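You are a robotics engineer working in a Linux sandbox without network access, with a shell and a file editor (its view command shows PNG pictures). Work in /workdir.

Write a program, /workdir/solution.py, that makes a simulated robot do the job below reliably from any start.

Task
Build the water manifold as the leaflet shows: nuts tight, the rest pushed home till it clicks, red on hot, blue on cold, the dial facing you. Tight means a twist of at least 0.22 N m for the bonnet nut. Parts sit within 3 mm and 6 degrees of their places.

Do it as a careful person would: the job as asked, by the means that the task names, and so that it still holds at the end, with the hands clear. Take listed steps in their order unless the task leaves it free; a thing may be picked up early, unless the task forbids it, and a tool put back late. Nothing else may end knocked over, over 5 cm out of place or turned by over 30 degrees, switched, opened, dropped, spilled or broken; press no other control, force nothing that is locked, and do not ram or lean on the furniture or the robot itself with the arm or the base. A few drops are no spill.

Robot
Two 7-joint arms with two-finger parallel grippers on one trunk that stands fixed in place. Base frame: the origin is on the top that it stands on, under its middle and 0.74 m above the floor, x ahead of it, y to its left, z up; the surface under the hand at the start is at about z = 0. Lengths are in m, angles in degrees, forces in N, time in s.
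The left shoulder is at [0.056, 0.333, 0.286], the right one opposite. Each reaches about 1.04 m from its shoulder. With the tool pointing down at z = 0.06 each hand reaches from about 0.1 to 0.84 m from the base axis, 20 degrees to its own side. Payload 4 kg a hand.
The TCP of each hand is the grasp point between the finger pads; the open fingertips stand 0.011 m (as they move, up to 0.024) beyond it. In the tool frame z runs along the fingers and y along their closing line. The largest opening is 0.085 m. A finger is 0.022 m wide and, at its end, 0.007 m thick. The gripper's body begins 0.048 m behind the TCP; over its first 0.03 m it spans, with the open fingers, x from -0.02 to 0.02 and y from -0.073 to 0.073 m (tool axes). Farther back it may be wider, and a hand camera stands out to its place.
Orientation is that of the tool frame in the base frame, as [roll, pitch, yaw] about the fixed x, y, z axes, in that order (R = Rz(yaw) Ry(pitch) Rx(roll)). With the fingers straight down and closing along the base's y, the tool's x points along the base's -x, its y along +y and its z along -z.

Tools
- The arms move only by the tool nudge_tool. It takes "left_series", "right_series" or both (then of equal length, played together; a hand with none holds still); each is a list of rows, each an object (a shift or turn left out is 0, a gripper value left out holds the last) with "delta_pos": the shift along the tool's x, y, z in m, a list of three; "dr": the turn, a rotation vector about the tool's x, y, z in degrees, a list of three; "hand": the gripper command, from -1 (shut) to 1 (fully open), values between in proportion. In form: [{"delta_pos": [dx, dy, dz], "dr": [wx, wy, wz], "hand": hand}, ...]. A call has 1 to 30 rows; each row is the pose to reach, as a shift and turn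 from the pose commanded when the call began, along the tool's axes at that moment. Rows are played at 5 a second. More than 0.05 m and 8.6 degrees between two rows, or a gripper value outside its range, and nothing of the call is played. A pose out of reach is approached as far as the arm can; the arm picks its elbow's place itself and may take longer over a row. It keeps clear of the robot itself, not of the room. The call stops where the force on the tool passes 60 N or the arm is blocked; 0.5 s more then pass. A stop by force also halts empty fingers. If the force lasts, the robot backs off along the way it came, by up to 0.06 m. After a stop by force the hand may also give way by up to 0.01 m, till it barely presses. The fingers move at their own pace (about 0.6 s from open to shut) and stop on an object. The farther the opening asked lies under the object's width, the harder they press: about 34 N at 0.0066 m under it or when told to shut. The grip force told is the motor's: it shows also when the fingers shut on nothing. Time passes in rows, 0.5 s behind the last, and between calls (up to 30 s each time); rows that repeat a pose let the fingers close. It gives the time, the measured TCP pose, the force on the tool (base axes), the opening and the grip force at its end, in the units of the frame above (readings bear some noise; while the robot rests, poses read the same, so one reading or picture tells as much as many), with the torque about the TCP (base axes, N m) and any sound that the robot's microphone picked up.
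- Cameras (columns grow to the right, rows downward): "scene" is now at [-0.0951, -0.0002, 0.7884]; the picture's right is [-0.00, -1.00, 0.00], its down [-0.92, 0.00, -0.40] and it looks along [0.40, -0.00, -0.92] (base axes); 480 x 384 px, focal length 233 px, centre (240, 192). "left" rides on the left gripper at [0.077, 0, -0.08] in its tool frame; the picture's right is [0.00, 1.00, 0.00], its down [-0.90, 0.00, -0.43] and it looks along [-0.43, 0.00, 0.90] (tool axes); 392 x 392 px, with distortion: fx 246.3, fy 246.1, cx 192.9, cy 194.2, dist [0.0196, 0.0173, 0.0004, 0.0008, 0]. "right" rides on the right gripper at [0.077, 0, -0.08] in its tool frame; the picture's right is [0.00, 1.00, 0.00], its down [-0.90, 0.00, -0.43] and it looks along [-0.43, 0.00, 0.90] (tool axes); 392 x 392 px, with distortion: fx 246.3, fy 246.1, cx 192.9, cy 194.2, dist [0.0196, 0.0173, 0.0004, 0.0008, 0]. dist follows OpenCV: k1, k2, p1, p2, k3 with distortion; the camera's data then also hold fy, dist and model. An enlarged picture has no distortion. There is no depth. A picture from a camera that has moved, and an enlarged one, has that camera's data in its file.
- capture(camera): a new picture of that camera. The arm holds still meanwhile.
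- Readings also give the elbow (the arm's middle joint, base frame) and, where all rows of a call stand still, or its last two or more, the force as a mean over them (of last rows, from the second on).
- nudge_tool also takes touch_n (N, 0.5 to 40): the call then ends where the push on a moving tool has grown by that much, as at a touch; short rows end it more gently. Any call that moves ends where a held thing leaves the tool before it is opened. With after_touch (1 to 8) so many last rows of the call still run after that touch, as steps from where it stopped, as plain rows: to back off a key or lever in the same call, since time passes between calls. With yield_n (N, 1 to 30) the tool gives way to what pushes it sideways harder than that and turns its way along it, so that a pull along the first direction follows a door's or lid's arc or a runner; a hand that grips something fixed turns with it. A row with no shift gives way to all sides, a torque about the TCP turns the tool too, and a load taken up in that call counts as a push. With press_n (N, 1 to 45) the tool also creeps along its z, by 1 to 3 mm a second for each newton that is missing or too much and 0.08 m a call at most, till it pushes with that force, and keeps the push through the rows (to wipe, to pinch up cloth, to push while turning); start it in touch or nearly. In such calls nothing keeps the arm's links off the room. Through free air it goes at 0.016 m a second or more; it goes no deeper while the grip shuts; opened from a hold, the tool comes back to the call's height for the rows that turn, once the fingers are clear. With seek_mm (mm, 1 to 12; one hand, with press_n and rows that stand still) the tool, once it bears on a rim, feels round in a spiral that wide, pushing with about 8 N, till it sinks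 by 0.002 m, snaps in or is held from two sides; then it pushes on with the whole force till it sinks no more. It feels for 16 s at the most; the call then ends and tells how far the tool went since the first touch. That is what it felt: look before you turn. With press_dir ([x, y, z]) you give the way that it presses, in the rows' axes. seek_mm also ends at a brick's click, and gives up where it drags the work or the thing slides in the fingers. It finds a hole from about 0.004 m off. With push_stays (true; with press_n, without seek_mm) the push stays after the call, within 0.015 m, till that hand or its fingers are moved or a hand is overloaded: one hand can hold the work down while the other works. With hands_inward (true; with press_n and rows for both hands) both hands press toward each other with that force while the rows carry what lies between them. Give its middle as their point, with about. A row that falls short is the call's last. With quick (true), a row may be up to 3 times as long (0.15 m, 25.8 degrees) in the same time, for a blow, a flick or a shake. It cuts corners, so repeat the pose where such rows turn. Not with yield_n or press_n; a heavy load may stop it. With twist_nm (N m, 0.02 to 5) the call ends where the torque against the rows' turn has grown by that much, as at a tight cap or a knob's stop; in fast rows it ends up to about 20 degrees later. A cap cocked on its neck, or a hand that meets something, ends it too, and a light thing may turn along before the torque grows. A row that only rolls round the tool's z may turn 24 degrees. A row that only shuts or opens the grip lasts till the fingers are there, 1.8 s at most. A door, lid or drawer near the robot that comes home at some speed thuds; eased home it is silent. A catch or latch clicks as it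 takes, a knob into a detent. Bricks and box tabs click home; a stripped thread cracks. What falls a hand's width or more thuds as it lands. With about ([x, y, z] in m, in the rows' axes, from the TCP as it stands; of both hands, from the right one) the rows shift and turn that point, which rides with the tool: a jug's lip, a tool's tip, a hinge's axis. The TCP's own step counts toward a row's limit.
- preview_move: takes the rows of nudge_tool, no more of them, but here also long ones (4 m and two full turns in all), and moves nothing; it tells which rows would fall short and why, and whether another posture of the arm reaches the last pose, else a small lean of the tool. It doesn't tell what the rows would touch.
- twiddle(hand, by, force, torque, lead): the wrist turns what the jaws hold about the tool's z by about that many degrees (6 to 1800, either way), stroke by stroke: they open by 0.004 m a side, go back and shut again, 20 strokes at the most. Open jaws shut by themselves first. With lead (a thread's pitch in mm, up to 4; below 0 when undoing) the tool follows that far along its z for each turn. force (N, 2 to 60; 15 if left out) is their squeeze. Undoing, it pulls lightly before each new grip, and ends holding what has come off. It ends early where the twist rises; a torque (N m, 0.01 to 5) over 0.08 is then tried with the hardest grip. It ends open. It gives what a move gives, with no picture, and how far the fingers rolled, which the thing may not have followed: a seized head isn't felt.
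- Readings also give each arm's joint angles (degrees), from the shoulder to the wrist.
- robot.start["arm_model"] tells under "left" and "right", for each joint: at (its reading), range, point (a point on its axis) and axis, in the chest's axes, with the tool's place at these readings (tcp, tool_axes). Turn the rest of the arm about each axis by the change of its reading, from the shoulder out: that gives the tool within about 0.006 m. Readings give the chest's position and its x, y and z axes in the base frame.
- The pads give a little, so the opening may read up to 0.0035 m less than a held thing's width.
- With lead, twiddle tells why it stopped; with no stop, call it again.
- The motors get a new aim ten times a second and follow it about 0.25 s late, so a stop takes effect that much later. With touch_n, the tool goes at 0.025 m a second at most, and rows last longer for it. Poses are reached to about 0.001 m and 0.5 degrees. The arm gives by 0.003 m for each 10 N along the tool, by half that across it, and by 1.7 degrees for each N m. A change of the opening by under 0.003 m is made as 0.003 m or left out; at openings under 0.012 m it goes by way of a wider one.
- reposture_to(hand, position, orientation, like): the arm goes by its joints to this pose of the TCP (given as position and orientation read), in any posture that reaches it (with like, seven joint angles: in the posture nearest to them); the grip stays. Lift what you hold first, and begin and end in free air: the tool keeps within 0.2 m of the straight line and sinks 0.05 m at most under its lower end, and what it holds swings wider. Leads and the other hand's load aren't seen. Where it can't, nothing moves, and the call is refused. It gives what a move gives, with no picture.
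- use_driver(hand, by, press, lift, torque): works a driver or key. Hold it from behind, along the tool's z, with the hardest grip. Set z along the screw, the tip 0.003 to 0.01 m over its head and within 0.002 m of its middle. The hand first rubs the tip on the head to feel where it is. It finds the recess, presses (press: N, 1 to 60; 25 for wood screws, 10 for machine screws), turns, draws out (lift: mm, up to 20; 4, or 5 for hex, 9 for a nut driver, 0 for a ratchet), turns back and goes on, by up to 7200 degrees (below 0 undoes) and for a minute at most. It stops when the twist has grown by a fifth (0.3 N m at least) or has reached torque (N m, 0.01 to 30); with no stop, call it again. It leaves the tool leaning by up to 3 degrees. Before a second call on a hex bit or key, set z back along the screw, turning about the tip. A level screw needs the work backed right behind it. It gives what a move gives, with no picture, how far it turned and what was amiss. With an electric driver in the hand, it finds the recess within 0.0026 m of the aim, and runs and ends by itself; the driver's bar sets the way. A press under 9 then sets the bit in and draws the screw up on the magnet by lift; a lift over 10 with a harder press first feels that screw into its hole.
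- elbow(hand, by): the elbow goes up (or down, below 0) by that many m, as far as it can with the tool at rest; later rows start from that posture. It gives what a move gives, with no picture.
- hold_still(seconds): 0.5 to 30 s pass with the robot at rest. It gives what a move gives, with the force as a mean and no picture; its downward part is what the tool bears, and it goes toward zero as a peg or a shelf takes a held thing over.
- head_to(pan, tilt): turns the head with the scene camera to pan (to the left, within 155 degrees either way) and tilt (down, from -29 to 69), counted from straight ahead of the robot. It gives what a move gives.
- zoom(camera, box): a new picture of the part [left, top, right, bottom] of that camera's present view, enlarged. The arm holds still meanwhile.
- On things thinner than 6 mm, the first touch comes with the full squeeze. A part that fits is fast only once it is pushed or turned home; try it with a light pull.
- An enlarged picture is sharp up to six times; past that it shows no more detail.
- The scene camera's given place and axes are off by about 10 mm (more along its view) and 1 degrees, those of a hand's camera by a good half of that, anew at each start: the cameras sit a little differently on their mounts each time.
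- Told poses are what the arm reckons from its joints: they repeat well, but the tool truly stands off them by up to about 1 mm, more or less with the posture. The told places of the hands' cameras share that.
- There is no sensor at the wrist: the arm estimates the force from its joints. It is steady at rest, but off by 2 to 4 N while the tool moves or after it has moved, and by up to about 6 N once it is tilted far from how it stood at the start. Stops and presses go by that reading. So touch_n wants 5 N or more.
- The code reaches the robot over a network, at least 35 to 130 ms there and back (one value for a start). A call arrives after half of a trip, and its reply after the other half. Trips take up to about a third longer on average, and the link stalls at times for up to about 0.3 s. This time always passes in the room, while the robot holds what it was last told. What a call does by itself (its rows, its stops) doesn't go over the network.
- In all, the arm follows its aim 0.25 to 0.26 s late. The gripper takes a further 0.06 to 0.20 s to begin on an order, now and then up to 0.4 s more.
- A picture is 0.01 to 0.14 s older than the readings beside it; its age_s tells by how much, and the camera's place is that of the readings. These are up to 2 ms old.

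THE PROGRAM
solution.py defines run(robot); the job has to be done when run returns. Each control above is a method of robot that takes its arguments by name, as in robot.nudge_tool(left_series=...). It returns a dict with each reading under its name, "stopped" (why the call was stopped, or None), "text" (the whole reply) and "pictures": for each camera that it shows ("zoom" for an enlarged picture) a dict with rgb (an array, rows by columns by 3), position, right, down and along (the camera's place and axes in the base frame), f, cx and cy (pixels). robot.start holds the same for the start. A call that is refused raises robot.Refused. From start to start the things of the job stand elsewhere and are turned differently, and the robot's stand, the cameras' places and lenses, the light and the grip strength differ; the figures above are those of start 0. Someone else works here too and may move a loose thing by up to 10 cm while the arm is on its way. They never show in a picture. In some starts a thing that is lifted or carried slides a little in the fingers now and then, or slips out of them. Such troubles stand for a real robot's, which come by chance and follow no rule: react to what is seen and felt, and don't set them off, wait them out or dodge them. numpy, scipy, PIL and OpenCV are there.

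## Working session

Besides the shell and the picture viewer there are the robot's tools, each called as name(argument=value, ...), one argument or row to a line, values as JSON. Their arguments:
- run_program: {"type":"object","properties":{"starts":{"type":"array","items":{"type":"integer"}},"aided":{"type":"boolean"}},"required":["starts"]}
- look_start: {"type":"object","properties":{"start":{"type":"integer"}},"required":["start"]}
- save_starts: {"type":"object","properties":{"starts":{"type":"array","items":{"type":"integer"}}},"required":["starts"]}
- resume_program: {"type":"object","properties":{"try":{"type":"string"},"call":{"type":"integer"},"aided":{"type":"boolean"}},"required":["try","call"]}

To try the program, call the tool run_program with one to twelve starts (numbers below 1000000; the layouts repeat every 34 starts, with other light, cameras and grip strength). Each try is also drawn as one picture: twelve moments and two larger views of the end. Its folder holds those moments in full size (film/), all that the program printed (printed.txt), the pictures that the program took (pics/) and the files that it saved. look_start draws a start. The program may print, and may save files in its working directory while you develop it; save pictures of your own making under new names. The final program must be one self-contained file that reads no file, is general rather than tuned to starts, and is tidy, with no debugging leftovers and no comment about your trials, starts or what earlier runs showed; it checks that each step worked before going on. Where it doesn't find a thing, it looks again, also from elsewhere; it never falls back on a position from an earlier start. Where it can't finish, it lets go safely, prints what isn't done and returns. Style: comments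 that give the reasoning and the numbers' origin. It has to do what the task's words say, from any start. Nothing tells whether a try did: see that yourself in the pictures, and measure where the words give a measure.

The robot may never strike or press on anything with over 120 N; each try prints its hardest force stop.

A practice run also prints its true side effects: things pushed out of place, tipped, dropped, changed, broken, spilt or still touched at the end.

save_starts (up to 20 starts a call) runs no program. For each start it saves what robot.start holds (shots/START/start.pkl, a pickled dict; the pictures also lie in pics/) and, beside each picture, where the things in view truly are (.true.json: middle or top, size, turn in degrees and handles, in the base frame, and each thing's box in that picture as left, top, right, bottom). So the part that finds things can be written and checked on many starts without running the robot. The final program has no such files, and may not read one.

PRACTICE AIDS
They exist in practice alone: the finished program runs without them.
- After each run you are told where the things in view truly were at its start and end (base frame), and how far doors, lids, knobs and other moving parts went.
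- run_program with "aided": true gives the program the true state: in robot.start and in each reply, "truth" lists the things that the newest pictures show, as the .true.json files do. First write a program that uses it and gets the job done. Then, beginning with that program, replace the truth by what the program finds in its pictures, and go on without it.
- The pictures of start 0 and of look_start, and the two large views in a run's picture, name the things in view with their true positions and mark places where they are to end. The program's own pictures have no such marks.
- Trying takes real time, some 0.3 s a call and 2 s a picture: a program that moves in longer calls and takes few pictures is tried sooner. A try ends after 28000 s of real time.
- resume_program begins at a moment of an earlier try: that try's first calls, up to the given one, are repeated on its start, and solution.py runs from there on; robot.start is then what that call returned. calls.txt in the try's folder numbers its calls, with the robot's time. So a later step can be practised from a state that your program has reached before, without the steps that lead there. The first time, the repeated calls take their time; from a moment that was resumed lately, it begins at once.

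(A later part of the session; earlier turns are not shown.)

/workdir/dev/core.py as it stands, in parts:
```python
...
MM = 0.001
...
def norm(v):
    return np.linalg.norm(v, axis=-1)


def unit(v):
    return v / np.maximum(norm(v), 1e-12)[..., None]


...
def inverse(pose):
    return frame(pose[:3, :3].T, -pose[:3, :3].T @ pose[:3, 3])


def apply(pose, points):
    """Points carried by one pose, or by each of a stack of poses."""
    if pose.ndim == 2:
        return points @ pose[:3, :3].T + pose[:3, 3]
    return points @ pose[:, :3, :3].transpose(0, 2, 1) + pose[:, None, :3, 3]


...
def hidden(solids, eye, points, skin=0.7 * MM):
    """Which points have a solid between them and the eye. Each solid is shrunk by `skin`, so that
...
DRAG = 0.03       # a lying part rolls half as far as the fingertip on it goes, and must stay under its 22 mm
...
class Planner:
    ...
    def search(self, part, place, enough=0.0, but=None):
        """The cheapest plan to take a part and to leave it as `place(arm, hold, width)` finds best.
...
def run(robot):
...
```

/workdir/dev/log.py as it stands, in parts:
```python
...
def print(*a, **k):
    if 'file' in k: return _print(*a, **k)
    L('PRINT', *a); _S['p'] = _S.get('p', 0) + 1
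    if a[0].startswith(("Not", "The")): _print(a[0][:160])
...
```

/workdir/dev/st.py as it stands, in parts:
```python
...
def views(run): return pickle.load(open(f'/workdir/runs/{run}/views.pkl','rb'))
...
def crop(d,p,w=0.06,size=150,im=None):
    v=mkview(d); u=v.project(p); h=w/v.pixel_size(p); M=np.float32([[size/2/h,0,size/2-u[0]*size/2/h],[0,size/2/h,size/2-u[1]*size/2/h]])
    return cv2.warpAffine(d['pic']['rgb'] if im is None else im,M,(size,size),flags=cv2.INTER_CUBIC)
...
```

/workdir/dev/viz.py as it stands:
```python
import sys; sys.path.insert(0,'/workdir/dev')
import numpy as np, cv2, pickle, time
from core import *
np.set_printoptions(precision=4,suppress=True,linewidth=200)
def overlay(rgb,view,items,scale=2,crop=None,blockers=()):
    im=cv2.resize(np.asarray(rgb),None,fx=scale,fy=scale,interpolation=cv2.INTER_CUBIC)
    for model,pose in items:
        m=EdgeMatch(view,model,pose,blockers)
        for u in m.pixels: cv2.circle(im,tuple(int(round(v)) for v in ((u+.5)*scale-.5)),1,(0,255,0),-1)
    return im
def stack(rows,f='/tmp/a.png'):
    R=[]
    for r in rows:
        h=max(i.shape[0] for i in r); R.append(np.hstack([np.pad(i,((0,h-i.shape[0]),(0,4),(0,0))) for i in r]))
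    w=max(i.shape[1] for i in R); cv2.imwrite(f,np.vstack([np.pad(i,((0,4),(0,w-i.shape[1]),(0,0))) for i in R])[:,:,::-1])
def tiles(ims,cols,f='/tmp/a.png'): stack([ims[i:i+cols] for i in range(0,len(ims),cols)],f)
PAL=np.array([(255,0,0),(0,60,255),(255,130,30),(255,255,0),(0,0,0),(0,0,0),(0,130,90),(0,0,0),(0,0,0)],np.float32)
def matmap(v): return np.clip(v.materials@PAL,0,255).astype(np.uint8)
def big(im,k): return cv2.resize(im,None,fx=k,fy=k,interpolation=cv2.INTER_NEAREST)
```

run_program(
  starts=[34,41,47,48,49,50,40,37],
  aided=true,
)

```text
start 34: the program ran to its end; ended at 2705 s after 865 calls; force stops 0; side effects: none; picture: runs/028_start34/film.png
truly, at the start (base frame, m): valve cartridge middle [0.256, 0.127, 0.026], turned -137.0 degrees; valve cartridge middle [0.224, 0.18, 0.026], turned -85.0 degrees; valve cartridge middle [0.221, -0.384, 0.026], turned -142.0 degrees; valve cartridge middle [0.443, 0.058, 0.026], turned -55.0 degrees; bonnet nut middle [0.141, 0.294, 0.008], turned 175.0 degrees; red pipe stub middle [0.238, -0.157, 0.016], turned -90.0 degrees; bonnet nut middle [0.316, 0.431, 0.008], turned -137.0 degrees; red valve wheel middle [0.488, -0.412, 0.01], turned 21.0 degrees; red pipe stub middle [0.238, 0.249, 0.016], turned -90.0 degrees; bonnet nut middle [0.297, -0.294, 0.008], turned 116.0 degrees; blue valve wheel middle [0.476, 0.497, 0.01], turned -123.0 degrees; blue pipe stub middle [0.238, -0.201, 0.016], turned -90.0 degrees; bonnet nut middle [0.072, -0.241, 0.008], turned -100.0 degrees; blue valve wheel middle [0.284, -0.447, 0.01], turned -48.0 degrees; blue pipe stub middle [0.238, 0.293, 0.016], turned -90.0 degrees; hammer arrester middle [0.233, 0.429, 0.013], turned -47.0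 degrees
truly, at the end (base frame, m): valve cartridge middle [0.375, 0.114, 0.088], turned 140.0 degrees; valve cartridge middle [0.375, 0.18, 0.088], turned 56.0 degrees; valve cartridge middle [0.375, -0.023, 0.088], turned 158.0 degrees; bonnet nut middle [0.375, 0.113, 0.082], turned -3.0 degrees; red valve wheel middle [0.375, 0.18, 0.112], turned 121.0 degrees; red pipe stub middle [0.299, 0.113, 0.046], turned -90.0 degrees; bonnet nut middle [0.375, 0.18, 0.082], turned 127.0 degrees; red valve wheel middle [0.375, 0.114, 0.112], turned 149.0 degrees; red pipe stub middle [0.299, 0.18, 0.046], turned 90.0 degrees; bonnet nut middle [0.297, -0.294, 0.008], turned 116.0 degrees; blue valve wheel middle [0.375, -0.023, 0.112], turned 79.0 degrees; blue pipe stub middle [0.299, -0.09, 0.046], turned 90.0 degrees; bonnet nut middle [0.375, -0.023, 0.082], turned 91.0 degrees; blue valve wheel middle [0.284, -0.447, 0.01], turned -48.0 degrees; blue pipe stub middle [0.299, -0.023, 0.046], turned -90.0 degrees; hammer arrester middle [0.375, 0.245, 0.111], turned 52.0 degrees
Not done: the valve cartridge at y = -135 mm, the pressure gauge at y = -3 mm.
calls 865 clock 2705 real 1863

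start 41: the program ran to its end; ended at 2529 s after 871 calls; force stops 0; side effects: none; picture: runs/028_start41/film.png
truly, at the start (base frame, m): valve cartridge middle [0.44, 0.134, 0.026], turned -103.0 degrees; valve cartridge middle [0.445, 0.056, 0.026], turned -117.0 degrees; valve cartridge middle [0.315, -0.546, 0.026], turned 144.0 degrees; bonnet nut middle [0.486, 0.373, 0.008], turned 90.0 degrees; red valve wheel middle [0.167, 0.374, 0.01], turned -139.0 degrees; red pipe stub middle [0.238, -0.257, 0.016], turned -90.0 degrees; bonnet nut middle [0.128, 0.237, 0.008], turned -119.0 degrees; red valve wheel middle [0.246, -0.052, 0.01], turned -172.0 degrees; red pipe stub middle [0.238, 0.149, 0.016], turned -90.0 degrees; bonnet nut middle [0.221, -0.409, 0.008], turned 88.0 degrees; blue valve wheel middle [0.171, 0.071, 0.01], turned 20.0 degrees; blue pipe stub middle [0.238, -0.301, 0.016], turned -90.0 degrees; bonnet nut middle [0.313, -0.487, 0.008], turned -30.0 degrees; blue valve wheel middle [0.006, -0.203, 0.01], turned -105.0 degrees; blue pipe stub middle [0.238, 0.193, 0.016], turned -90.0 degrees; hammer arrester middle [0.607, 0.258, 0.013], turned 24.0 degrees
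truly, at the end (base frame, m): valve cartridge middle [0.375, 0.08, 0.088], turned 61.0 degrees; valve cartridge middle [0.376, 0.013, 0.088], turned 98.0 degrees; valve cartridge middle [0.375, -0.189, 0.088], turned 95.0 degrees; bonnet nut middle [0.375, 0.013, 0.082], turned -62.0 degrees; red valve wheel middle [0.375, 0.08, 0.112], turned 79.0 degrees; red pipe stub middle [0.299, 0.013, 0.046], turned 90.0 degrees; bonnet nut middle [0.375, 0.08, 0.082], turned 71.0 degrees; red valve wheel middle [0.376, 0.013, 0.112], turned 52.0 degrees; red pipe stub middle [0.299, 0.08, 0.046], turned -90.0 degrees; bonnet nut middle [0.469, -0.127, 0.008], turned -7.0 degrees; blue valve wheel middle [0.375, -0.123, 0.112], turned -127.0 degrees; blue pipe stub middle [0.299, -0.19, 0.046], turned 90.0 degrees; bonnet nut middle [0.375, -0.123, 0.082], turned 83.0 degrees; blue valve wheel middle [0.006, -0.203, 0.01], turned -105.0 degrees; blue pipe stub middle [0.299, -0.123, 0.046], turned -90.0 degrees; hammer arrester middle [0.375, 0.145, 0.111], turned 53.0 degrees
The dial is 0.7 degrees from facing the front.
Not done: the bonnet nut at y = -135 mm.
calls 871 clock 2528 real 1856

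start 47: the program ran to its end; ended at 3785 s after 1222 calls; force stops 0; side effects: none; picture: runs/028_start47/film.png
truly, at the start (base frame, m): valve cartridge middle [0.508, 0.368, 0.026], turned -35.0 degrees; valve cartridge middle [0.204, 0.149, 0.026], turned 160.0 degrees; valve cartridge middle [0.199, -0.049, 0.026], turned 118.0 degrees; valve cartridge middle [0.385, -0.277, 0.026], turned -42.0 degrees; bonnet nut middle [0.107, 0.123, 0.008], turned 113.0 degrees; red valve wheel middle [0.022, 0.438, 0.01], turned -76.0 degrees; red pipe stub middle [0.188, -0.207, 0.016], turned -90.0 degrees; bonnet nut middle [0.183, 0.08, 0.008], turned -150.0 degrees; red valve wheel middle [0.412, -0.159, 0.01], turned -143.0 degrees; red pipe stub middle [0.188, 0.199, 0.016], turned -90.0 degrees; blue valve wheel middle [0.398, 0.438, 0.01], turned 162.0 degrees; blue pipe stub middle [0.188, -0.251, 0.016], turned -90.0 degrees; bonnet nut middle [0.279, -0.456, 0.008], turned 3.0 degrees; blue valve wheel middle [0.242, -0.296, 0.01], turned -92.0 degrees; blue pipe stub middle [0.188, 0.243, 0.016], turned -90.0 degrees; hammer arrester middle [0.429, 0.052, 0.013], turned 98.0 degrees
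truly, at the end (base frame, m): valve cartridge middle [0.325, 0.13, 0.088], turned 173.0 degrees; bonnet nut middle [0.325, 0.13, 0.082], turned -57.0 degrees; red valve wheel middle [0.325, 0.13, 0.112], turned 105.0 degrees; red pipe stub middle [0.249, 0.063, 0.046], turned 90.0 degrees; bonnet nut middle [0.325, 0.063, 0.082], turned 39.0 degrees; red valve wheel middle [0.324, 0.063, 0.112], turned 89.0 degrees; red pipe stub middle [0.249, 0.13, 0.046], turned 90.0 degrees; bonnet nut middle [0.325, -0.14, 0.082], turned 32.0 degrees; blue valve wheel middle [0.325, -0.074, 0.112], turned 88.0 degrees; blue pipe stub middle [0.249, -0.14, 0.046], turned 90.0 degrees; bonnet nut middle [0.325, -0.073, 0.082], turned -92.0 degrees; blue valve wheel middle [0.325, -0.14, 0.112], turned -39.0 degrees; blue pipe stub middle [0.249, -0.073, 0.046], turned 90.0 degrees; hammer arrester middle [0.325, 0.195, 0.111], turned 125.0 degrees; hammer arrester middle [0.325, -0.205, 0.111], turned -48.0 degrees; pressure gauge middle [0.325, -0.008, 0.107], turned -90.0 degrees
The dial is 0.3 degrees from facing the front.
The manifold is built.
calls 1222 clock 3785 real 2465

start 48: the program ran to its end; ended at 6534 s after 2029 calls; force stops 0; side effects: none; picture: runs/028_start48/film.png
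truly, at the start (base frame, m): valve cartridge middle [0.622, 0.156, 0.026], turned 53.0 degrees; valve cartridge middle [0.508, -0.16, 0.026], turned 73.0 degrees; bonnet nut middle [0.458, -0.094, 0.008], turned -78.0 degrees; red valve wheel middle [0.055, 0.223, 0.01], turned 48.0 degrees; red pipe stub middle [0.238, -0.307, 0.016], turned -90.0 degrees; bonnet nut middle [0.263, 0.046, 0.008], turned 109.0 degrees; red valve wheel middle [0.401, -0.611, 0.01], turned 82.0 degrees; red pipe stub middle [0.238, 0.099, 0.016], turned -90.0 degrees; bonnet nut middle [0.279, -0.442, 0.008], turned -176.0 degrees; blue valve wheel middle [0.253, 0.218, 0.01], turned -69.0 degrees; blue pipe stub middle [0.238, -0.351, 0.016], turned -90.0 degrees; bonnet nut middle [0.498, -0.495, 0.008], turned -109.0 degrees; blue pipe stub middle [0.238, 0.143, 0.016], turned -90.0 degrees; hammer arrester middle [0.184, -0.089, 0.013], turned 103.0 degrees; hammer arrester middle [0.468, -0.26, 0.013], turned 124.0 degrees; pressure gauge middle [0.599, -0.473, 0.011], turned -40.0 degrees
truly, at the end (base frame, m): valve cartridge middle [0.375, -0.037, 0.088], turned 152.0 degrees; valve cartridge middle [0.374, 0.03, 0.088], turned -89.0 degrees; valve cartridge middle [0.262, 0.059, 0.025], turned -102.0 degrees; bonnet nut middle [0.375, 0.03, 0.082], turned 114.0 degrees; red valve wheel middle [0.374, 0.03, 0.112], turned -105.0 degrees; red pipe stub middle [0.299, -0.037, 0.046], turned 90.0 degrees; red valve wheel middle [0.401, -0.611, 0.01], turned 82.0 degrees; red pipe stub middle [0.299, 0.03, 0.046], turned 90.0 degrees; bonnet nut middle [0.105, -0.271, 0.008], turned 22.0 degrees; blue valve wheel middle [0.5, -0.195, 0.01], turned 11.0 degrees; blue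 pipe stub middle [0.299, -0.24, 0.046], turned -90.0 degrees; bonnet nut middle [0.375, -0.173, 0.082], turned 79.0 degrees; blue valve wheel middle [0.376, -0.172, 0.112], turned 9.0 degrees; blue pipe stub middle [0.299, -0.173, 0.046], turned 90.0 degrees; hammer arrester middle [0.375, 0.095, 0.111], turned 82.0 degrees; hammer arrester middle [0.375, -0.305, 0.111], turned -49.0 degrees
The dial is 0.3 degrees from facing the front.
Not done: the valve cartridge at y = 68 mm, the valve cartridge at y = -135 mm.
calls 2029 clock 6534 real 4577

start 49: the program ran to its end; ended at 4109 s after 1351 calls; force stops 0; side effects: none; picture: runs/028_start49/film.png
truly, at the start (base frame, m): valve cartridge middle [0.452, 0.335, 0.026], turned 128.0 degrees; valve cartridge middle [0.241, 0.175, 0.026], turned 23.0 degrees; valve cartridge middle [0.474, -0.115, 0.026], turned 64.0 degrees; valve cartridge middle [0.293, -0.634, 0.026], turned 63.0 degrees; bonnet nut middle [0.634, 0.106, 0.008], turned 78.0 degrees; red valve wheel middle [0.151, 0.265, 0.01], turned 17.0 degrees; red pipe stub middle [0.238, -0.357, 0.016], turned -90.0 degrees; bonnet nut middle [0.221, -0.002, 0.008], turned -89.0 degrees; red valve wheel middle [0.241, -0.302, 0.01], turned -128.0 degrees; red pipe stub middle [0.238, 0.049, 0.016], turned -90.0 degrees; bonnet nut middle [0.127, -0.071, 0.008], turned -29.0 degrees; blue valve wheel middle [0.207, -0.12, 0.01], turned 120.0 degrees; blue pipe stub middle [0.238, -0.401, 0.016], turned -90.0 degrees; bonnet nut middle [0.525, -0.469, 0.008], turned -26.0 degrees; blue valve wheel middle [0.405, -0.592, 0.01], turned 175.0 degrees; blue pipe stub middle [0.238, 0.093, 0.016], turned -90.0 degrees
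truly, at the end (base frame, m): valve cartridge middle [0.375, -0.02, 0.088], turned -24.0 degrees; bonnet nut middle [0.375, -0.02, 0.082], turned -89.0 degrees; red valve wheel middle [0.375, -0.02, 0.112], turned -176.0 degrees; red pipe stub middle [0.299, -0.02, 0.046], turned 90.0 degrees; bonnet nut middle [0.375, -0.087, 0.082], turned -95.0 degrees; red valve wheel middle [0.375, -0.087, 0.112], turned 84.0 degrees; red pipe stub middle [0.262, -0.018, 0.018], turned 92.0 degrees; bonnet nut middle [0.375, -0.223, 0.082], turned -150.0 degrees; blue valve wheel middle [0.375, -0.224, 0.112], turned 97.0 degrees; blue pipe stub middle [0.299, -0.29, 0.046], turned -90.0 degrees; bonnet nut middle [0.375, -0.29, 0.082], turned -163.0 degrees; blue valve wheel middle [0.375, -0.29, 0.112], turned 88.0 degrees; blue pipe stub middle [0.299, -0.223, 0.046], turned 90.0 degrees; hammer arrester middle [0.304, 0.2, 0.02], turned -123.0 degrees; hammer arrester middle [0.375, -0.355, 0.111], turned 148.0 degrees; pressure gauge middle [0.375, -0.158, 0.107], turned -89.0 degrees
The dial is 1.9 degrees from facing the front.
Not done: the red pipe stub at y = 68 mm, the hammer arrester at y = 200 mm.
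calls 1351 clock 4109 real 2783

start 50: the program ran to its end; ended at 4356 s after 1187 calls; force stops 0; side effects: wm wheel hot a on the floor; picture: runs/028_start50/film.png
truly, at the start (base frame, m): valve cartridge middle [0.065, 0.244, 0.026], turned -162.0 degrees; valve cartridge middle [0.225, -0.334, 0.01], turned 156.0 degrees; valve cartridge middle [0.326, -0.175, 0.026], turned -138.0 degrees; bonnet nut middle [0.303, 0.452, 0.008], turned -39.0 degrees; red valve wheel middle [0.25, 0.191, 0.01], turned 107.0 degrees; red pipe stub middle [0.238, -0.057, 0.016], turned -90.0 degrees; bonnet nut middle [0.269, 0.27, 0.008], turned 154.0 degrees; red valve wheel middle [0.174, 0.076, 0.01], turned 62.0 degrees; red pipe stub middle [0.238, 0.349, 0.016], turned -90.0 degrees; bonnet nut middle [0.464, 0.038, 0.008], turned 36.0 degrees; blue valve wheel middle [0.47, 0.226, 0.01], turned -70.0 degrees; blue pipe stub middle [0.238, -0.101, 0.016], turned -90.0 degrees; bonnet nut middle [0.095, 0.069, 0.008], turned -110.0 degrees; blue valve wheel middle [0.126, -0.082, 0.01], turned -2.0 degrees; blue pipe stub middle [0.238, 0.393, 0.016], turned -90.0 degrees; hammer arrester middle [0.361, 0.648, 0.013], turned 166.0 degrees
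truly, at the end (base frame, m): valve cartridge middle [0.375, 0.213, 0.088], turned -19.0 degrees; valve cartridge middle [0.051, -0.273, 0.01], turned -94.0 degrees; bonnet nut middle [0.375, 0.28, 0.082], turned -134.0 degrees; red pipe stub middle [0.299, 0.213, 0.046], turned 90.0 degrees; bonnet nut middle [0.254, 0.272, 0.008], turned 93.0 degrees; red valve wheel middle [0.375, 0.281, 0.112], turned 69.0 degrees; red pipe stub middle [0.299, 0.28, 0.046], turned -90.0 degrees; bonnet nut middle [0.375, 0.077, 0.082], turned -16.0 degrees; blue valve wheel middle [0.375, 0.078, 0.112], turned 150.0 degrees; blue pipe stub middle [0.299, 0.01, 0.046], turned 90.0 degrees; bonnet nut middle [0.375, 0.213, 0.082], turned 154.0 degrees; blue valve wheel middle [0.126, -0.082, 0.01], turned -2.0 degrees; blue pipe stub middle [0.299, 0.077, 0.046], turned 90.0 degrees; hammer arrester middle [0.375, 0.345, 0.111], turned 33.0 degrees; hammer arrester middle [0.375, -0.055, 0.111], turned -7.0 degrees; pressure gauge middle [0.375, 0.142, 0.107], turned -90.0 degrees
The dial is 0.5 degrees from facing the front.
Not done: the valve cartridge at y = -135 mm, the red valve wheel at y = 68 mm.
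calls 1187 clock 4356 real 3680

start 40: the program ran to its end; ended at 1060 s after 297 calls; force stops 0; side effects: none; picture: runs/028_start40/film.png
truly, at the start (base frame, m): valve cartridge middle [0.221, 0.202, 0.026], turned -138.0 degrees; valve cartridge middle [0.515, 0.262, 0.026], turned -83.0 degrees; valve cartridge middle [0.511, -0.312, 0.026], turned -129.0 degrees; valve cartridge middle [0.108, -0.236, 0.026], turned 80.0 degrees; bonnet nut middle [0.049, 0.189, 0.008], turned -139.0 degrees; red pipe stub middle [0.238, -0.157, 0.016], turned -90.0 degrees; bonnet nut middle [0.398, 0.535, 0.008], turned 128.0 degrees; red valve wheel middle [0.355, -0.424, 0.01], turned -47.0 degrees; red pipe stub middle [0.238, 0.249, 0.016], turned -90.0 degrees; bonnet nut middle [0.268, 0.036, 0.008], turned -24.0 degrees; blue valve wheel middle [0.179, 0.428, 0.01], turned 134.0 degrees; blue pipe stub middle [0.238, -0.201, 0.016], turned -90.0 degrees; bonnet nut middle [0.18, -0.274, 0.008], turned 176.0 degrees; blue valve wheel middle [0.349, -0.221, 0.01], turned -104.0 degrees; blue pipe stub middle [0.238, 0.293, 0.016], turned -90.0 degrees; hammer arrester middle [0.508, 0.342, 0.013], turned 45.0 degrees
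truly, at the end (base frame, m): valve cartridge middle [0.375, 0.18, 0.088], turned 93.0 degrees; bonnet nut middle [0.375, 0.113, 0.082], turned -152.0 degrees; red valve wheel middle [0.212, 0.52, 0.01], turned 16.0 degrees; red pipe stub middle [0.238, -0.157, 0.016], turned -90.0 degrees; bonnet nut middle [0.375, 0.18, 0.082], turned -40.0 degrees; red valve wheel middle [0.355, -0.424, 0.01], turned -47.0 degrees; red pipe stub middle [0.238, 0.249, 0.016], turned -90.0 degrees; bonnet nut middle [0.375, -0.023, 0.082], turned 167.0 degrees; blue pipe stub middle [0.238, -0.201, 0.016], turned -90.0 degrees; bonnet nut middle [0.375, -0.09, 0.087], turned 22.0 degrees; blue valve wheel middle [0.349, -0.221, 0.01], turned -104.0 degrees; blue pipe stub middle [0.238, 0.293, 0.016], turned -90.0 degrees; hammer arrester middle [0.547, 0.418, 0.013], turned 77.0 degrees; hammer arrester middle [0.47, -0.398, 0.013], turned 114.0 degrees; pressure gauge middle [0.195, -0.353, 0.011], turned -117.0 degrees
 ~~~~~~~~~^^^^^^^^^^^^^^^^^^^^^^^^^^^^^^^^^^^^^^^^^^^^^^^^^^^^^^^^^^^^^^^^^^^^^^^^^^^^
  File "solution.py", line 2591, in fit_edges
    r = _fe(views, model, pose, *a, **k)
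  File "solution.py", line 671, in fit_edges
    confirmed.append(EdgeMatch(match.view, model, pose, blockers).profiles(near)[0].max(1))
                     ~~~~~~~~~~~~~~~~~~~~~~~~~~~~~~~~~~~~~~~~~~~~~~~~~~~~~^^^^^^
  File "solution.py", line 590, in profiles
    return self.view.edge_profiles(self.pixels, self.normals, self.materials, reach)
           ~~~~~~~~~~~~~~~~~~~~~~~^^^^^^^^^^^^^^^^^^^^^^^^^^^^^^^^^^^^^^^^^^^^^^^^^^
  File "solution.py", line 549, in edge_profiles
    colours = cv2.remap(self.colours, places, None, cv2.INTER_LINEAR, borderMode=cv2.BORDER_REPLICATE)
cv2.error: OpenCV(4.12.0) /io/opencv/modules/imgproc/src/imgwarp.cpp:1703: error: (-215:Assertion failed) !_map1.empty() in function 'remap'


The work was broken off: error("OpenCV(4.12.0) /io/opencv/modules/imgproc/src/imgwarp.cpp:1703: error: (-215:Assertion failed) !_map1.empty() in function 'remap
Not done: the bonnet nut at y = -135 mm, the red valve wheel at y = 135 mm, the red valve wheel at y = 68 mm, the blue valve wheel at y = -68 mm, the blue valve
calls 297 clock 1060 real 785

start 37: the program ran to its end; ended at 4028 s after 1375 calls; force stops 0; side effects: none; picture: runs/028_start37/film.png
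truly, at the start (base frame, m): valve cartridge middle [0.412, 0.476, 0.026], turned 22.0 degrees; valve cartridge middle [0.216, 0.086, 0.026], turned -164.0 degrees; valve cartridge middle [0.281, -0.421, 0.026], turned -84.0 degrees; valve cartridge middle [0.477, -0.122, 0.026], turned -113.0 degrees; bonnet nut middle [0.277, 0.32, 0.008], turned -163.0 degrees; red valve wheel middle [0.333, 0.475, 0.01], turned 14.0 degrees; red pipe stub middle [0.238, -0.207, 0.016], turned -90.0 degrees; bonnet nut middle [0.479, 0.094, 0.008], turned -81.0 degrees; red valve wheel middle [0.102, -0.22, 0.01], turned -50.0 degrees; red pipe stub middle [0.238, 0.199, 0.016], turned -90.0 degrees; bonnet nut middle [0.18, -0.411, 0.008], turned 156.0 degrees; blue valve wheel middle [0.258, 0.143, 0.01], turned -159.0 degrees; blue pipe stub middle [0.238, -0.251, 0.016], turned -90.0 degrees; bonnet nut middle [0.101, -0.09, 0.008], turned 43.0 degrees; blue valve wheel middle [0.406, -0.442, 0.01], turned 19.0 degrees; blue pipe stub middle [0.238, 0.243, 0.016], turned -90.0 degrees
truly, at the end (base frame, m): valve cartridge middle [0.374, 0.13, 0.088], turned -135.0 degrees; valve cartridge middle [0.049, 0.038, 0.01], turned 14.0 degrees; bonnet nut middle [0.375, -0.073, 0.082], turned 28.0 degrees; red valve wheel middle [0.333, 0.475, 0.01], turned 14.0 degrees; red pipe stub middle [0.299, 0.063, 0.046], turned -90.0 degrees; bonnet nut middle [0.508, 0.028, 0.008], turned -118.0 degrees; red valve wheel middle [0.102, -0.22, 0.01], turned -50.0 degrees; red pipe stub middle [0.299, 0.13, 0.046], turned -90.0 degrees; bonnet nut middle [0.18, -0.411, 0.008], turned 156.0 degrees; blue valve wheel middle [0.375, -0.072, 0.112], turned 58.0 degrees; blue pipe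 stub middle [0.299, -0.14, 0.046], turned 90.0 degrees; bonnet nut middle [0.375, -0.14, 0.082], turned 21.0 degrees; blue valve wheel middle [0.375, -0.14, 0.112], turned -74.0 degrees; blue pipe stub middle [0.299, -0.073, 0.046], turned -90.0 degrees; hammer arrester middle [0.375, 0.195, 0.111], turned 114.0 degrees; hammer arrester middle [0.375, -0.205, 0.111], turned 56.0 degrees
Not done: the valve cartridge at y = 135 mm, the valve cartridge at y = 68 mm, the pressure gauge at y = -3 mm.
calls 1375 clock 4028 real 2850
```

```bash
cd /workdir; cat > dev/drops.py <<'E'
import sys,re
for r in sys.argv[1:]:
    print('==',r); out=[]; last=None
    for l in open(r+'/log.txt'):
        m=re.match(r' *(\d+) +(\d+) +(\d+) +(.*)',l)
        if not m: 
            if 'Error' in l: print('   ',l.strip()[:150])
            continue
        n,t=m[1],m[4]
        if t.startswith('DROP'): out.append(f"\n  {n} D {t.split('[')[0].split()[-1]}[{' '.join(x.split('.')[0] for x in t.split('[')[1].rstrip(']').split())}]"); last=None
        elif t.startswith('look_closer'): out.append('l')
        elif t.startswith('survey'): out.append(' S')
        elif t.startswith('drag '): out.append(' DRAG')
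        elif t.startswith('put_down fn'): out.append(' pd')
        elif t.startswith('pick Plan'):
            k=re.search(r'<(.*?) \[',t)[1].split(); rest=k[-1]
            if rest in('leaning','inverted') or (rest=='lying' and k[-2] in('nut','wheel','cartridge')): out.append(f' {k[-2][:3]}:{rest[:3]}')
        elif t.startswith('LOST'): out.append(f'\n  {n} '+t[:170])
        elif t.startswith('PRINT Setback') and 'stress' not in t and 'slipped' not in t:
            if t!=last: out.append(f' !{n}:'+t[15:60])
            last=t
    print(''.join(out).lstrip('\n'))
E
python dev/drops.py runs/028_*
```

```text
== runs/028_start34
 Sl
  54 D cartridge[-130 136 128] S car:lyi
  85 D cartridge[-119 81 107] S
  132 D cartridge[-0 -134 123] Slllllllllllllll Slllllllllllllll Slllllllllllllll Sl !370:no valve cartridge is to be found.
  370 LOST ['the valve cartridge at y = -135 mm'] ['valve cartridge']
  468 D wheel[128 -315 116] S whe:lyi
  544 D stub[-118 -144 89] S pd
  685 D gauge[-0 -5 134] pd
  688 D gauge[16 -30 142] Sllllll DRAG Sll DRAG pd
  780 D gauge[2 -3 134] Sl DRAG Sl DRAG DRAG Sl DRAG Sl DRAG
  864 LOST ['the pressure gauge at y = -3 mm'] ['pressure gauge']
== runs/028_start37
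 Sll
  59 D cartridge[0 134 123] Sllllll
  116 D cartridge[-0 134 123] Sllllll
  165 D cartridge[101 -116 108] Sllllll car:lyi DRAG Slllllllllllllll Slllllllllllllll Slllllllllllllll Sl !500:no valve cartridge is to be found.
  500 LOST ['the valve cartridge at y = 135 mm', 'the valve cartridge at y = 68 mm'] ['valve cartridge']
  536 D nut[26 -76 162] Sllllll
  583 D nut[-221 -114 101] Slllll Sllllll
  715 D wheel[42 -342 122] Sllllll !842:the blue pipe stub has shifted in the fingers pd
  886 D stub[-108 -133 48] Sllllllllllllll stu:lea
  986 D stub[-132 -126 82] S
  1035 D arrester[88 -293 89] S pd
  1067 D gauge[-209 -101 78] S pd
  1081 D gauge[-206 -94 89] S pd
  1095 D gauge[-278 -130 92] S
  1112 D gauge[-93 -65 151] Slllllllllllllll Slllllllllllllll Slllllllllllllll Sl !1371:no pressure gauge is to be found.
  1371 LOST ['the pressure gauge at y = -3 mm'] ['pressure gauge']
== runs/028_start40
 Sl
  50 D cartridge[119 213 110] S
  97 D cartridge[135 -356 108] S car:lyi pd
  130 D arrester[148 337 89] S DRAG car:lyi S car:lyi
  253 D nut[-0 -134 133] Sllllllll
== runs/028_start41
 Sll Sll DRAG
  82 D cartridge[47 172 151] S
  134 D cartridge[-37 -462 109] S pd car:lyi pd car:lyi
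  201 D cartridge[59 238 116] S car:lyi nut:lyi
  260 D nut[53 204 93] Sllllll
  308 D nut[8 -13 158] Sl
  339 D nut[2 68 133] S
  353 D nut[-5 -344 103] S nut:inv pd nut:lyi nut:inv pd nut:lyi !431:the right arm was stopped: stopped (right han S nut:inv pd
  444 D nut[-135 79 78] S nut:inv pd nut:lyi
  482 D nut[-175 78 118] S DRAG DRAG DRAG DRAG DRAG pd DRAG
  586 LOST ['the bonnet nut at y = -135 mm'] []
  661 D stub[-125 188 83] S
  733 D stub[-128 -227 86] S gau:lea !813:the fingers did not get hold of a pressure ga gau:lea gau:lea pd
== runs/028_start47
 Sl
  88 D cartridge[-81 -54 147] Sllllll
  150 D cartridge[37 -167 141] Sllllll pd car:lyilllllllll Sllllll Slllllllllllllll Sllllllll S Slllllllllllllll Slllllllllllllll Slllllll DRAG car:lyi pd car:lyi !763:the fingers did not get hold of a bonnet nut.
  794 D nut[-98 -344 115] S nut:inv pd nut:lyi
  878 D wheel[81 -137 102] S
  925 D wheel[-35 -195 140] S whe:lyi whe:lyi whe:lyi
  943 D wheel[-43 -302 91] S whe:inv pd !960:there is no free route for the left arm. pd !964:the left arm was stopped: stopped (left hand) S whe:lyi pd
  975 D wheel[-245 -190 99] S whe:inv pd
  989 D wheel[-197 -179 95] S
  1102 D arrester[-33 250 99] S DRAG pd pd
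  1190 D gauge[199 -433 88] S
== runs/028_start48
 Sl
  70 D cartridge[0 67 123] Sllllll
  118 D cartridge[7 65 125] Sllllll
  162 D cartridge[-5 -95 132] Sllllll car:lyi !209:the fingers did not get hold of a valve cartr car:lyi Sllllll car:lyi car:lyi pd car:lyi !312:the right arm was stopped: stopped (right han Sllllll DRAG Sllllll car:lyi Sllllll car:lyi
  460 D cartridge[4 67 124] Slllllllllllllll Sll Slllllllllllllll Slllllllllll Slllllllllllllll Slllllll Slllllllllllllll Slllllllllllll Slllllllllll Slllllllllllllll Slllllllllllllll Slllllllllllllll Sl !1307:no valve cartridge is to be found.
  1307 LOST ['the valve cartridge at y = 68 mm', 'the valve cartridge at y = -135 mm'] ['valve cartridge']
  1343 D nut[-17 -173 148] Sllllll
  1432 D wheel[-122 323 91] Sllllll
  1487 D wheel[8 -41 175] Sllllll
  1529 D wheel[-82 -301 124] Sllllll Sllllll
  1696 D arrester[-16 186 147] Sll S Sllllll pd !1795:the right arm was stopped: stopped (right han Sllllll pd
  1832 D gauge[138 -361 86] Sllllll
  1868 D gauge[66 -84 148] Sllllll pd
  1909 D gauge[115 -308 88] Sllllll pd
  1939 D gauge[150 -325 92] Sllllll pd
  1971 D gauge[154 -392 88] Sllllll
  2028 LOST [] ['bonnet nut']
== runs/028_start49
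 Sll
  70 D cartridge[-88 272 127] S car:lyi
  99 D cartridge[62 -7 116] Slllllllll DRAG S car:lyi !234:the left arm was stopped: stopped (left hand) S
  267 D nut[-61 -33 161] S S
  336 D wheel[-218 400 89] S
  350 D wheel[-167 382 96] S
  365 D wheel[-36 196 164] S
  378 D wheel[-45 197 145] S
  442 D wheel[-169 35 92] S
  484 D wheel[6 -175 151] S DRAG whe:inv pd !517:the blue valve wheel sits too badly in the fi pd S
  604 D stub[-106 137 42] Slllllllllllllll Slllllllllllllll Slllllllllllllll Sl !914:no red pipe stub is to be found.
  914 LOST ['the red pipe stub at y = 68 mm'] ['red pipe stub']
  924 D arrester[53 445 83] S S
  948 D arrester[97 467 85] S
  963 D arrester[32 278 140] Sllllll !1001:the right arm was stopped: stopped (right han Sllllll Sllllll pd
  1067 D arrester[-106 -342 92] Slllllllllllllll Slllllllllllllll Slllllllllllllll Sl !1312:no hammer arrester is to be found.
  1312 LOST ['the hammer arrester at y = 200 mm'] ['hammer arrester']
== runs/028_start50
 Sl
  66 D cartridge[-249 45 90] S car:lyi pd car:lyi
  113 D cartridge[-21 -153 171] S car:lyi pd car:lyi
  148 D cartridge[-22 60 128] S pd DRAG car:lyi !203:no way was found to fetch the valve cartridge
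  203 LOST ['the valve cartridge at y = -135 mm'] []
  239 D nut[-29 85 143] Slllll Sllllll
  338 D nut[78 -103 106] Sllllll !374:the fingers did not get hold of a bonnet nut. Sllllll
  457 D wheel[-29 54 143] Sllllll whe:inv pd whe:lyi
  544 D wheel[4 75 141] Sl Slllllllllllllll Sllll Slllllll Slllllllllllllll Slllllllllllllll Slllllllllllllll Sl !863:no red valve wheel is to be found.
  863 LOST ['the red valve wheel at y = 68 mm'] ['bonnet nut', 'red valve wheel']
  874 D stub[-133 183 92] Sllllll
  918 D stub[-124 119 81] Sllllll
  957 D stub[-211 39 90] Slllll
  1076 D arrester[-48 434 97] Sl
  1131 D arrester[60 -310 99] S
```

```bash
cd /workdir && cat >> dev/st.py <<'E'
def seeing(V,p,n0=0,n1=1e9,cam=None,border=15):
    out=[]
    for d in V:
        if n0<=d['n']<=n1 and (cam is None or (d['cam']=='scene')==(cam=='scene')):
            c=d['camera']; l=(p-c[:3,3])@c[:3,:3]; pic=d['pic']; u=np.array([pic['cx'],pic['cy']])+pic['f']*l[:2]/l[2]
            if l[2]>0 and (u>border).all() and (u<np.array(pic['rgb'].shape[1::-1])-border).all() and not hidden(d['blockers'],c[:3,3],p[None])[0]: out.append(d)
    return out
def label(im,t):
    im=np.ascontiguousarray(im); cv2.putText(im,str(t),(3,12),0,0.42,(255,255,0),1); return im
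def show(cases,w=0.07,size=200,cols=6):
    ims=[]; C={}
    for run,p,n0,n1,*k in cases:
        if run not in C: C[run]=views(run)
        p=np.array(p,float)
        p=apply(inverse(C[run]['bench'][0]),p) if abs(p).max()<2 else p*MM
        S=seeing(C[run]['views'],p,n0,n1,'scene')[:1]+sorted(seeing(C[run]['views'],p,n0,n1,'hand'),key=lambda d:-unit(d['camera'][:3,3]-p)[2]/max(0.25,norm(d['camera'][:3,3]-p)))[:k[0] if k else 1]
        ims+=[label(crop(d,p,w,size),f"{run[9:]} {d['n']} {d['cam'][0]}") for d in S]
    tiles(ims,cols)
E
dev/py <<'E'
show([('028_start34',(0,-135,80),133,370),('028_start37',(0,135,80),60,110),('028_start37',(0,135,80),117,500),('028_start48',(0,68,80),71,110),('028_start48',(0,68,80),119,160),('028_start48',(0,68,80),461,1300),
 ('028_start40',(0,-135,80),254,300),('028_start37',(0.049,0.038,0.01),170,500),('028_start48',(0.262,0.059,0.025),900,1300),('028_start49',(0.262,-0.018,0.018),605,914),('028_start49',(0.304,0.2,0.02),1068,1312),('028_start50',(0.051,-0.273,0.01),150,203)])
E
```

```text
(no output)
```

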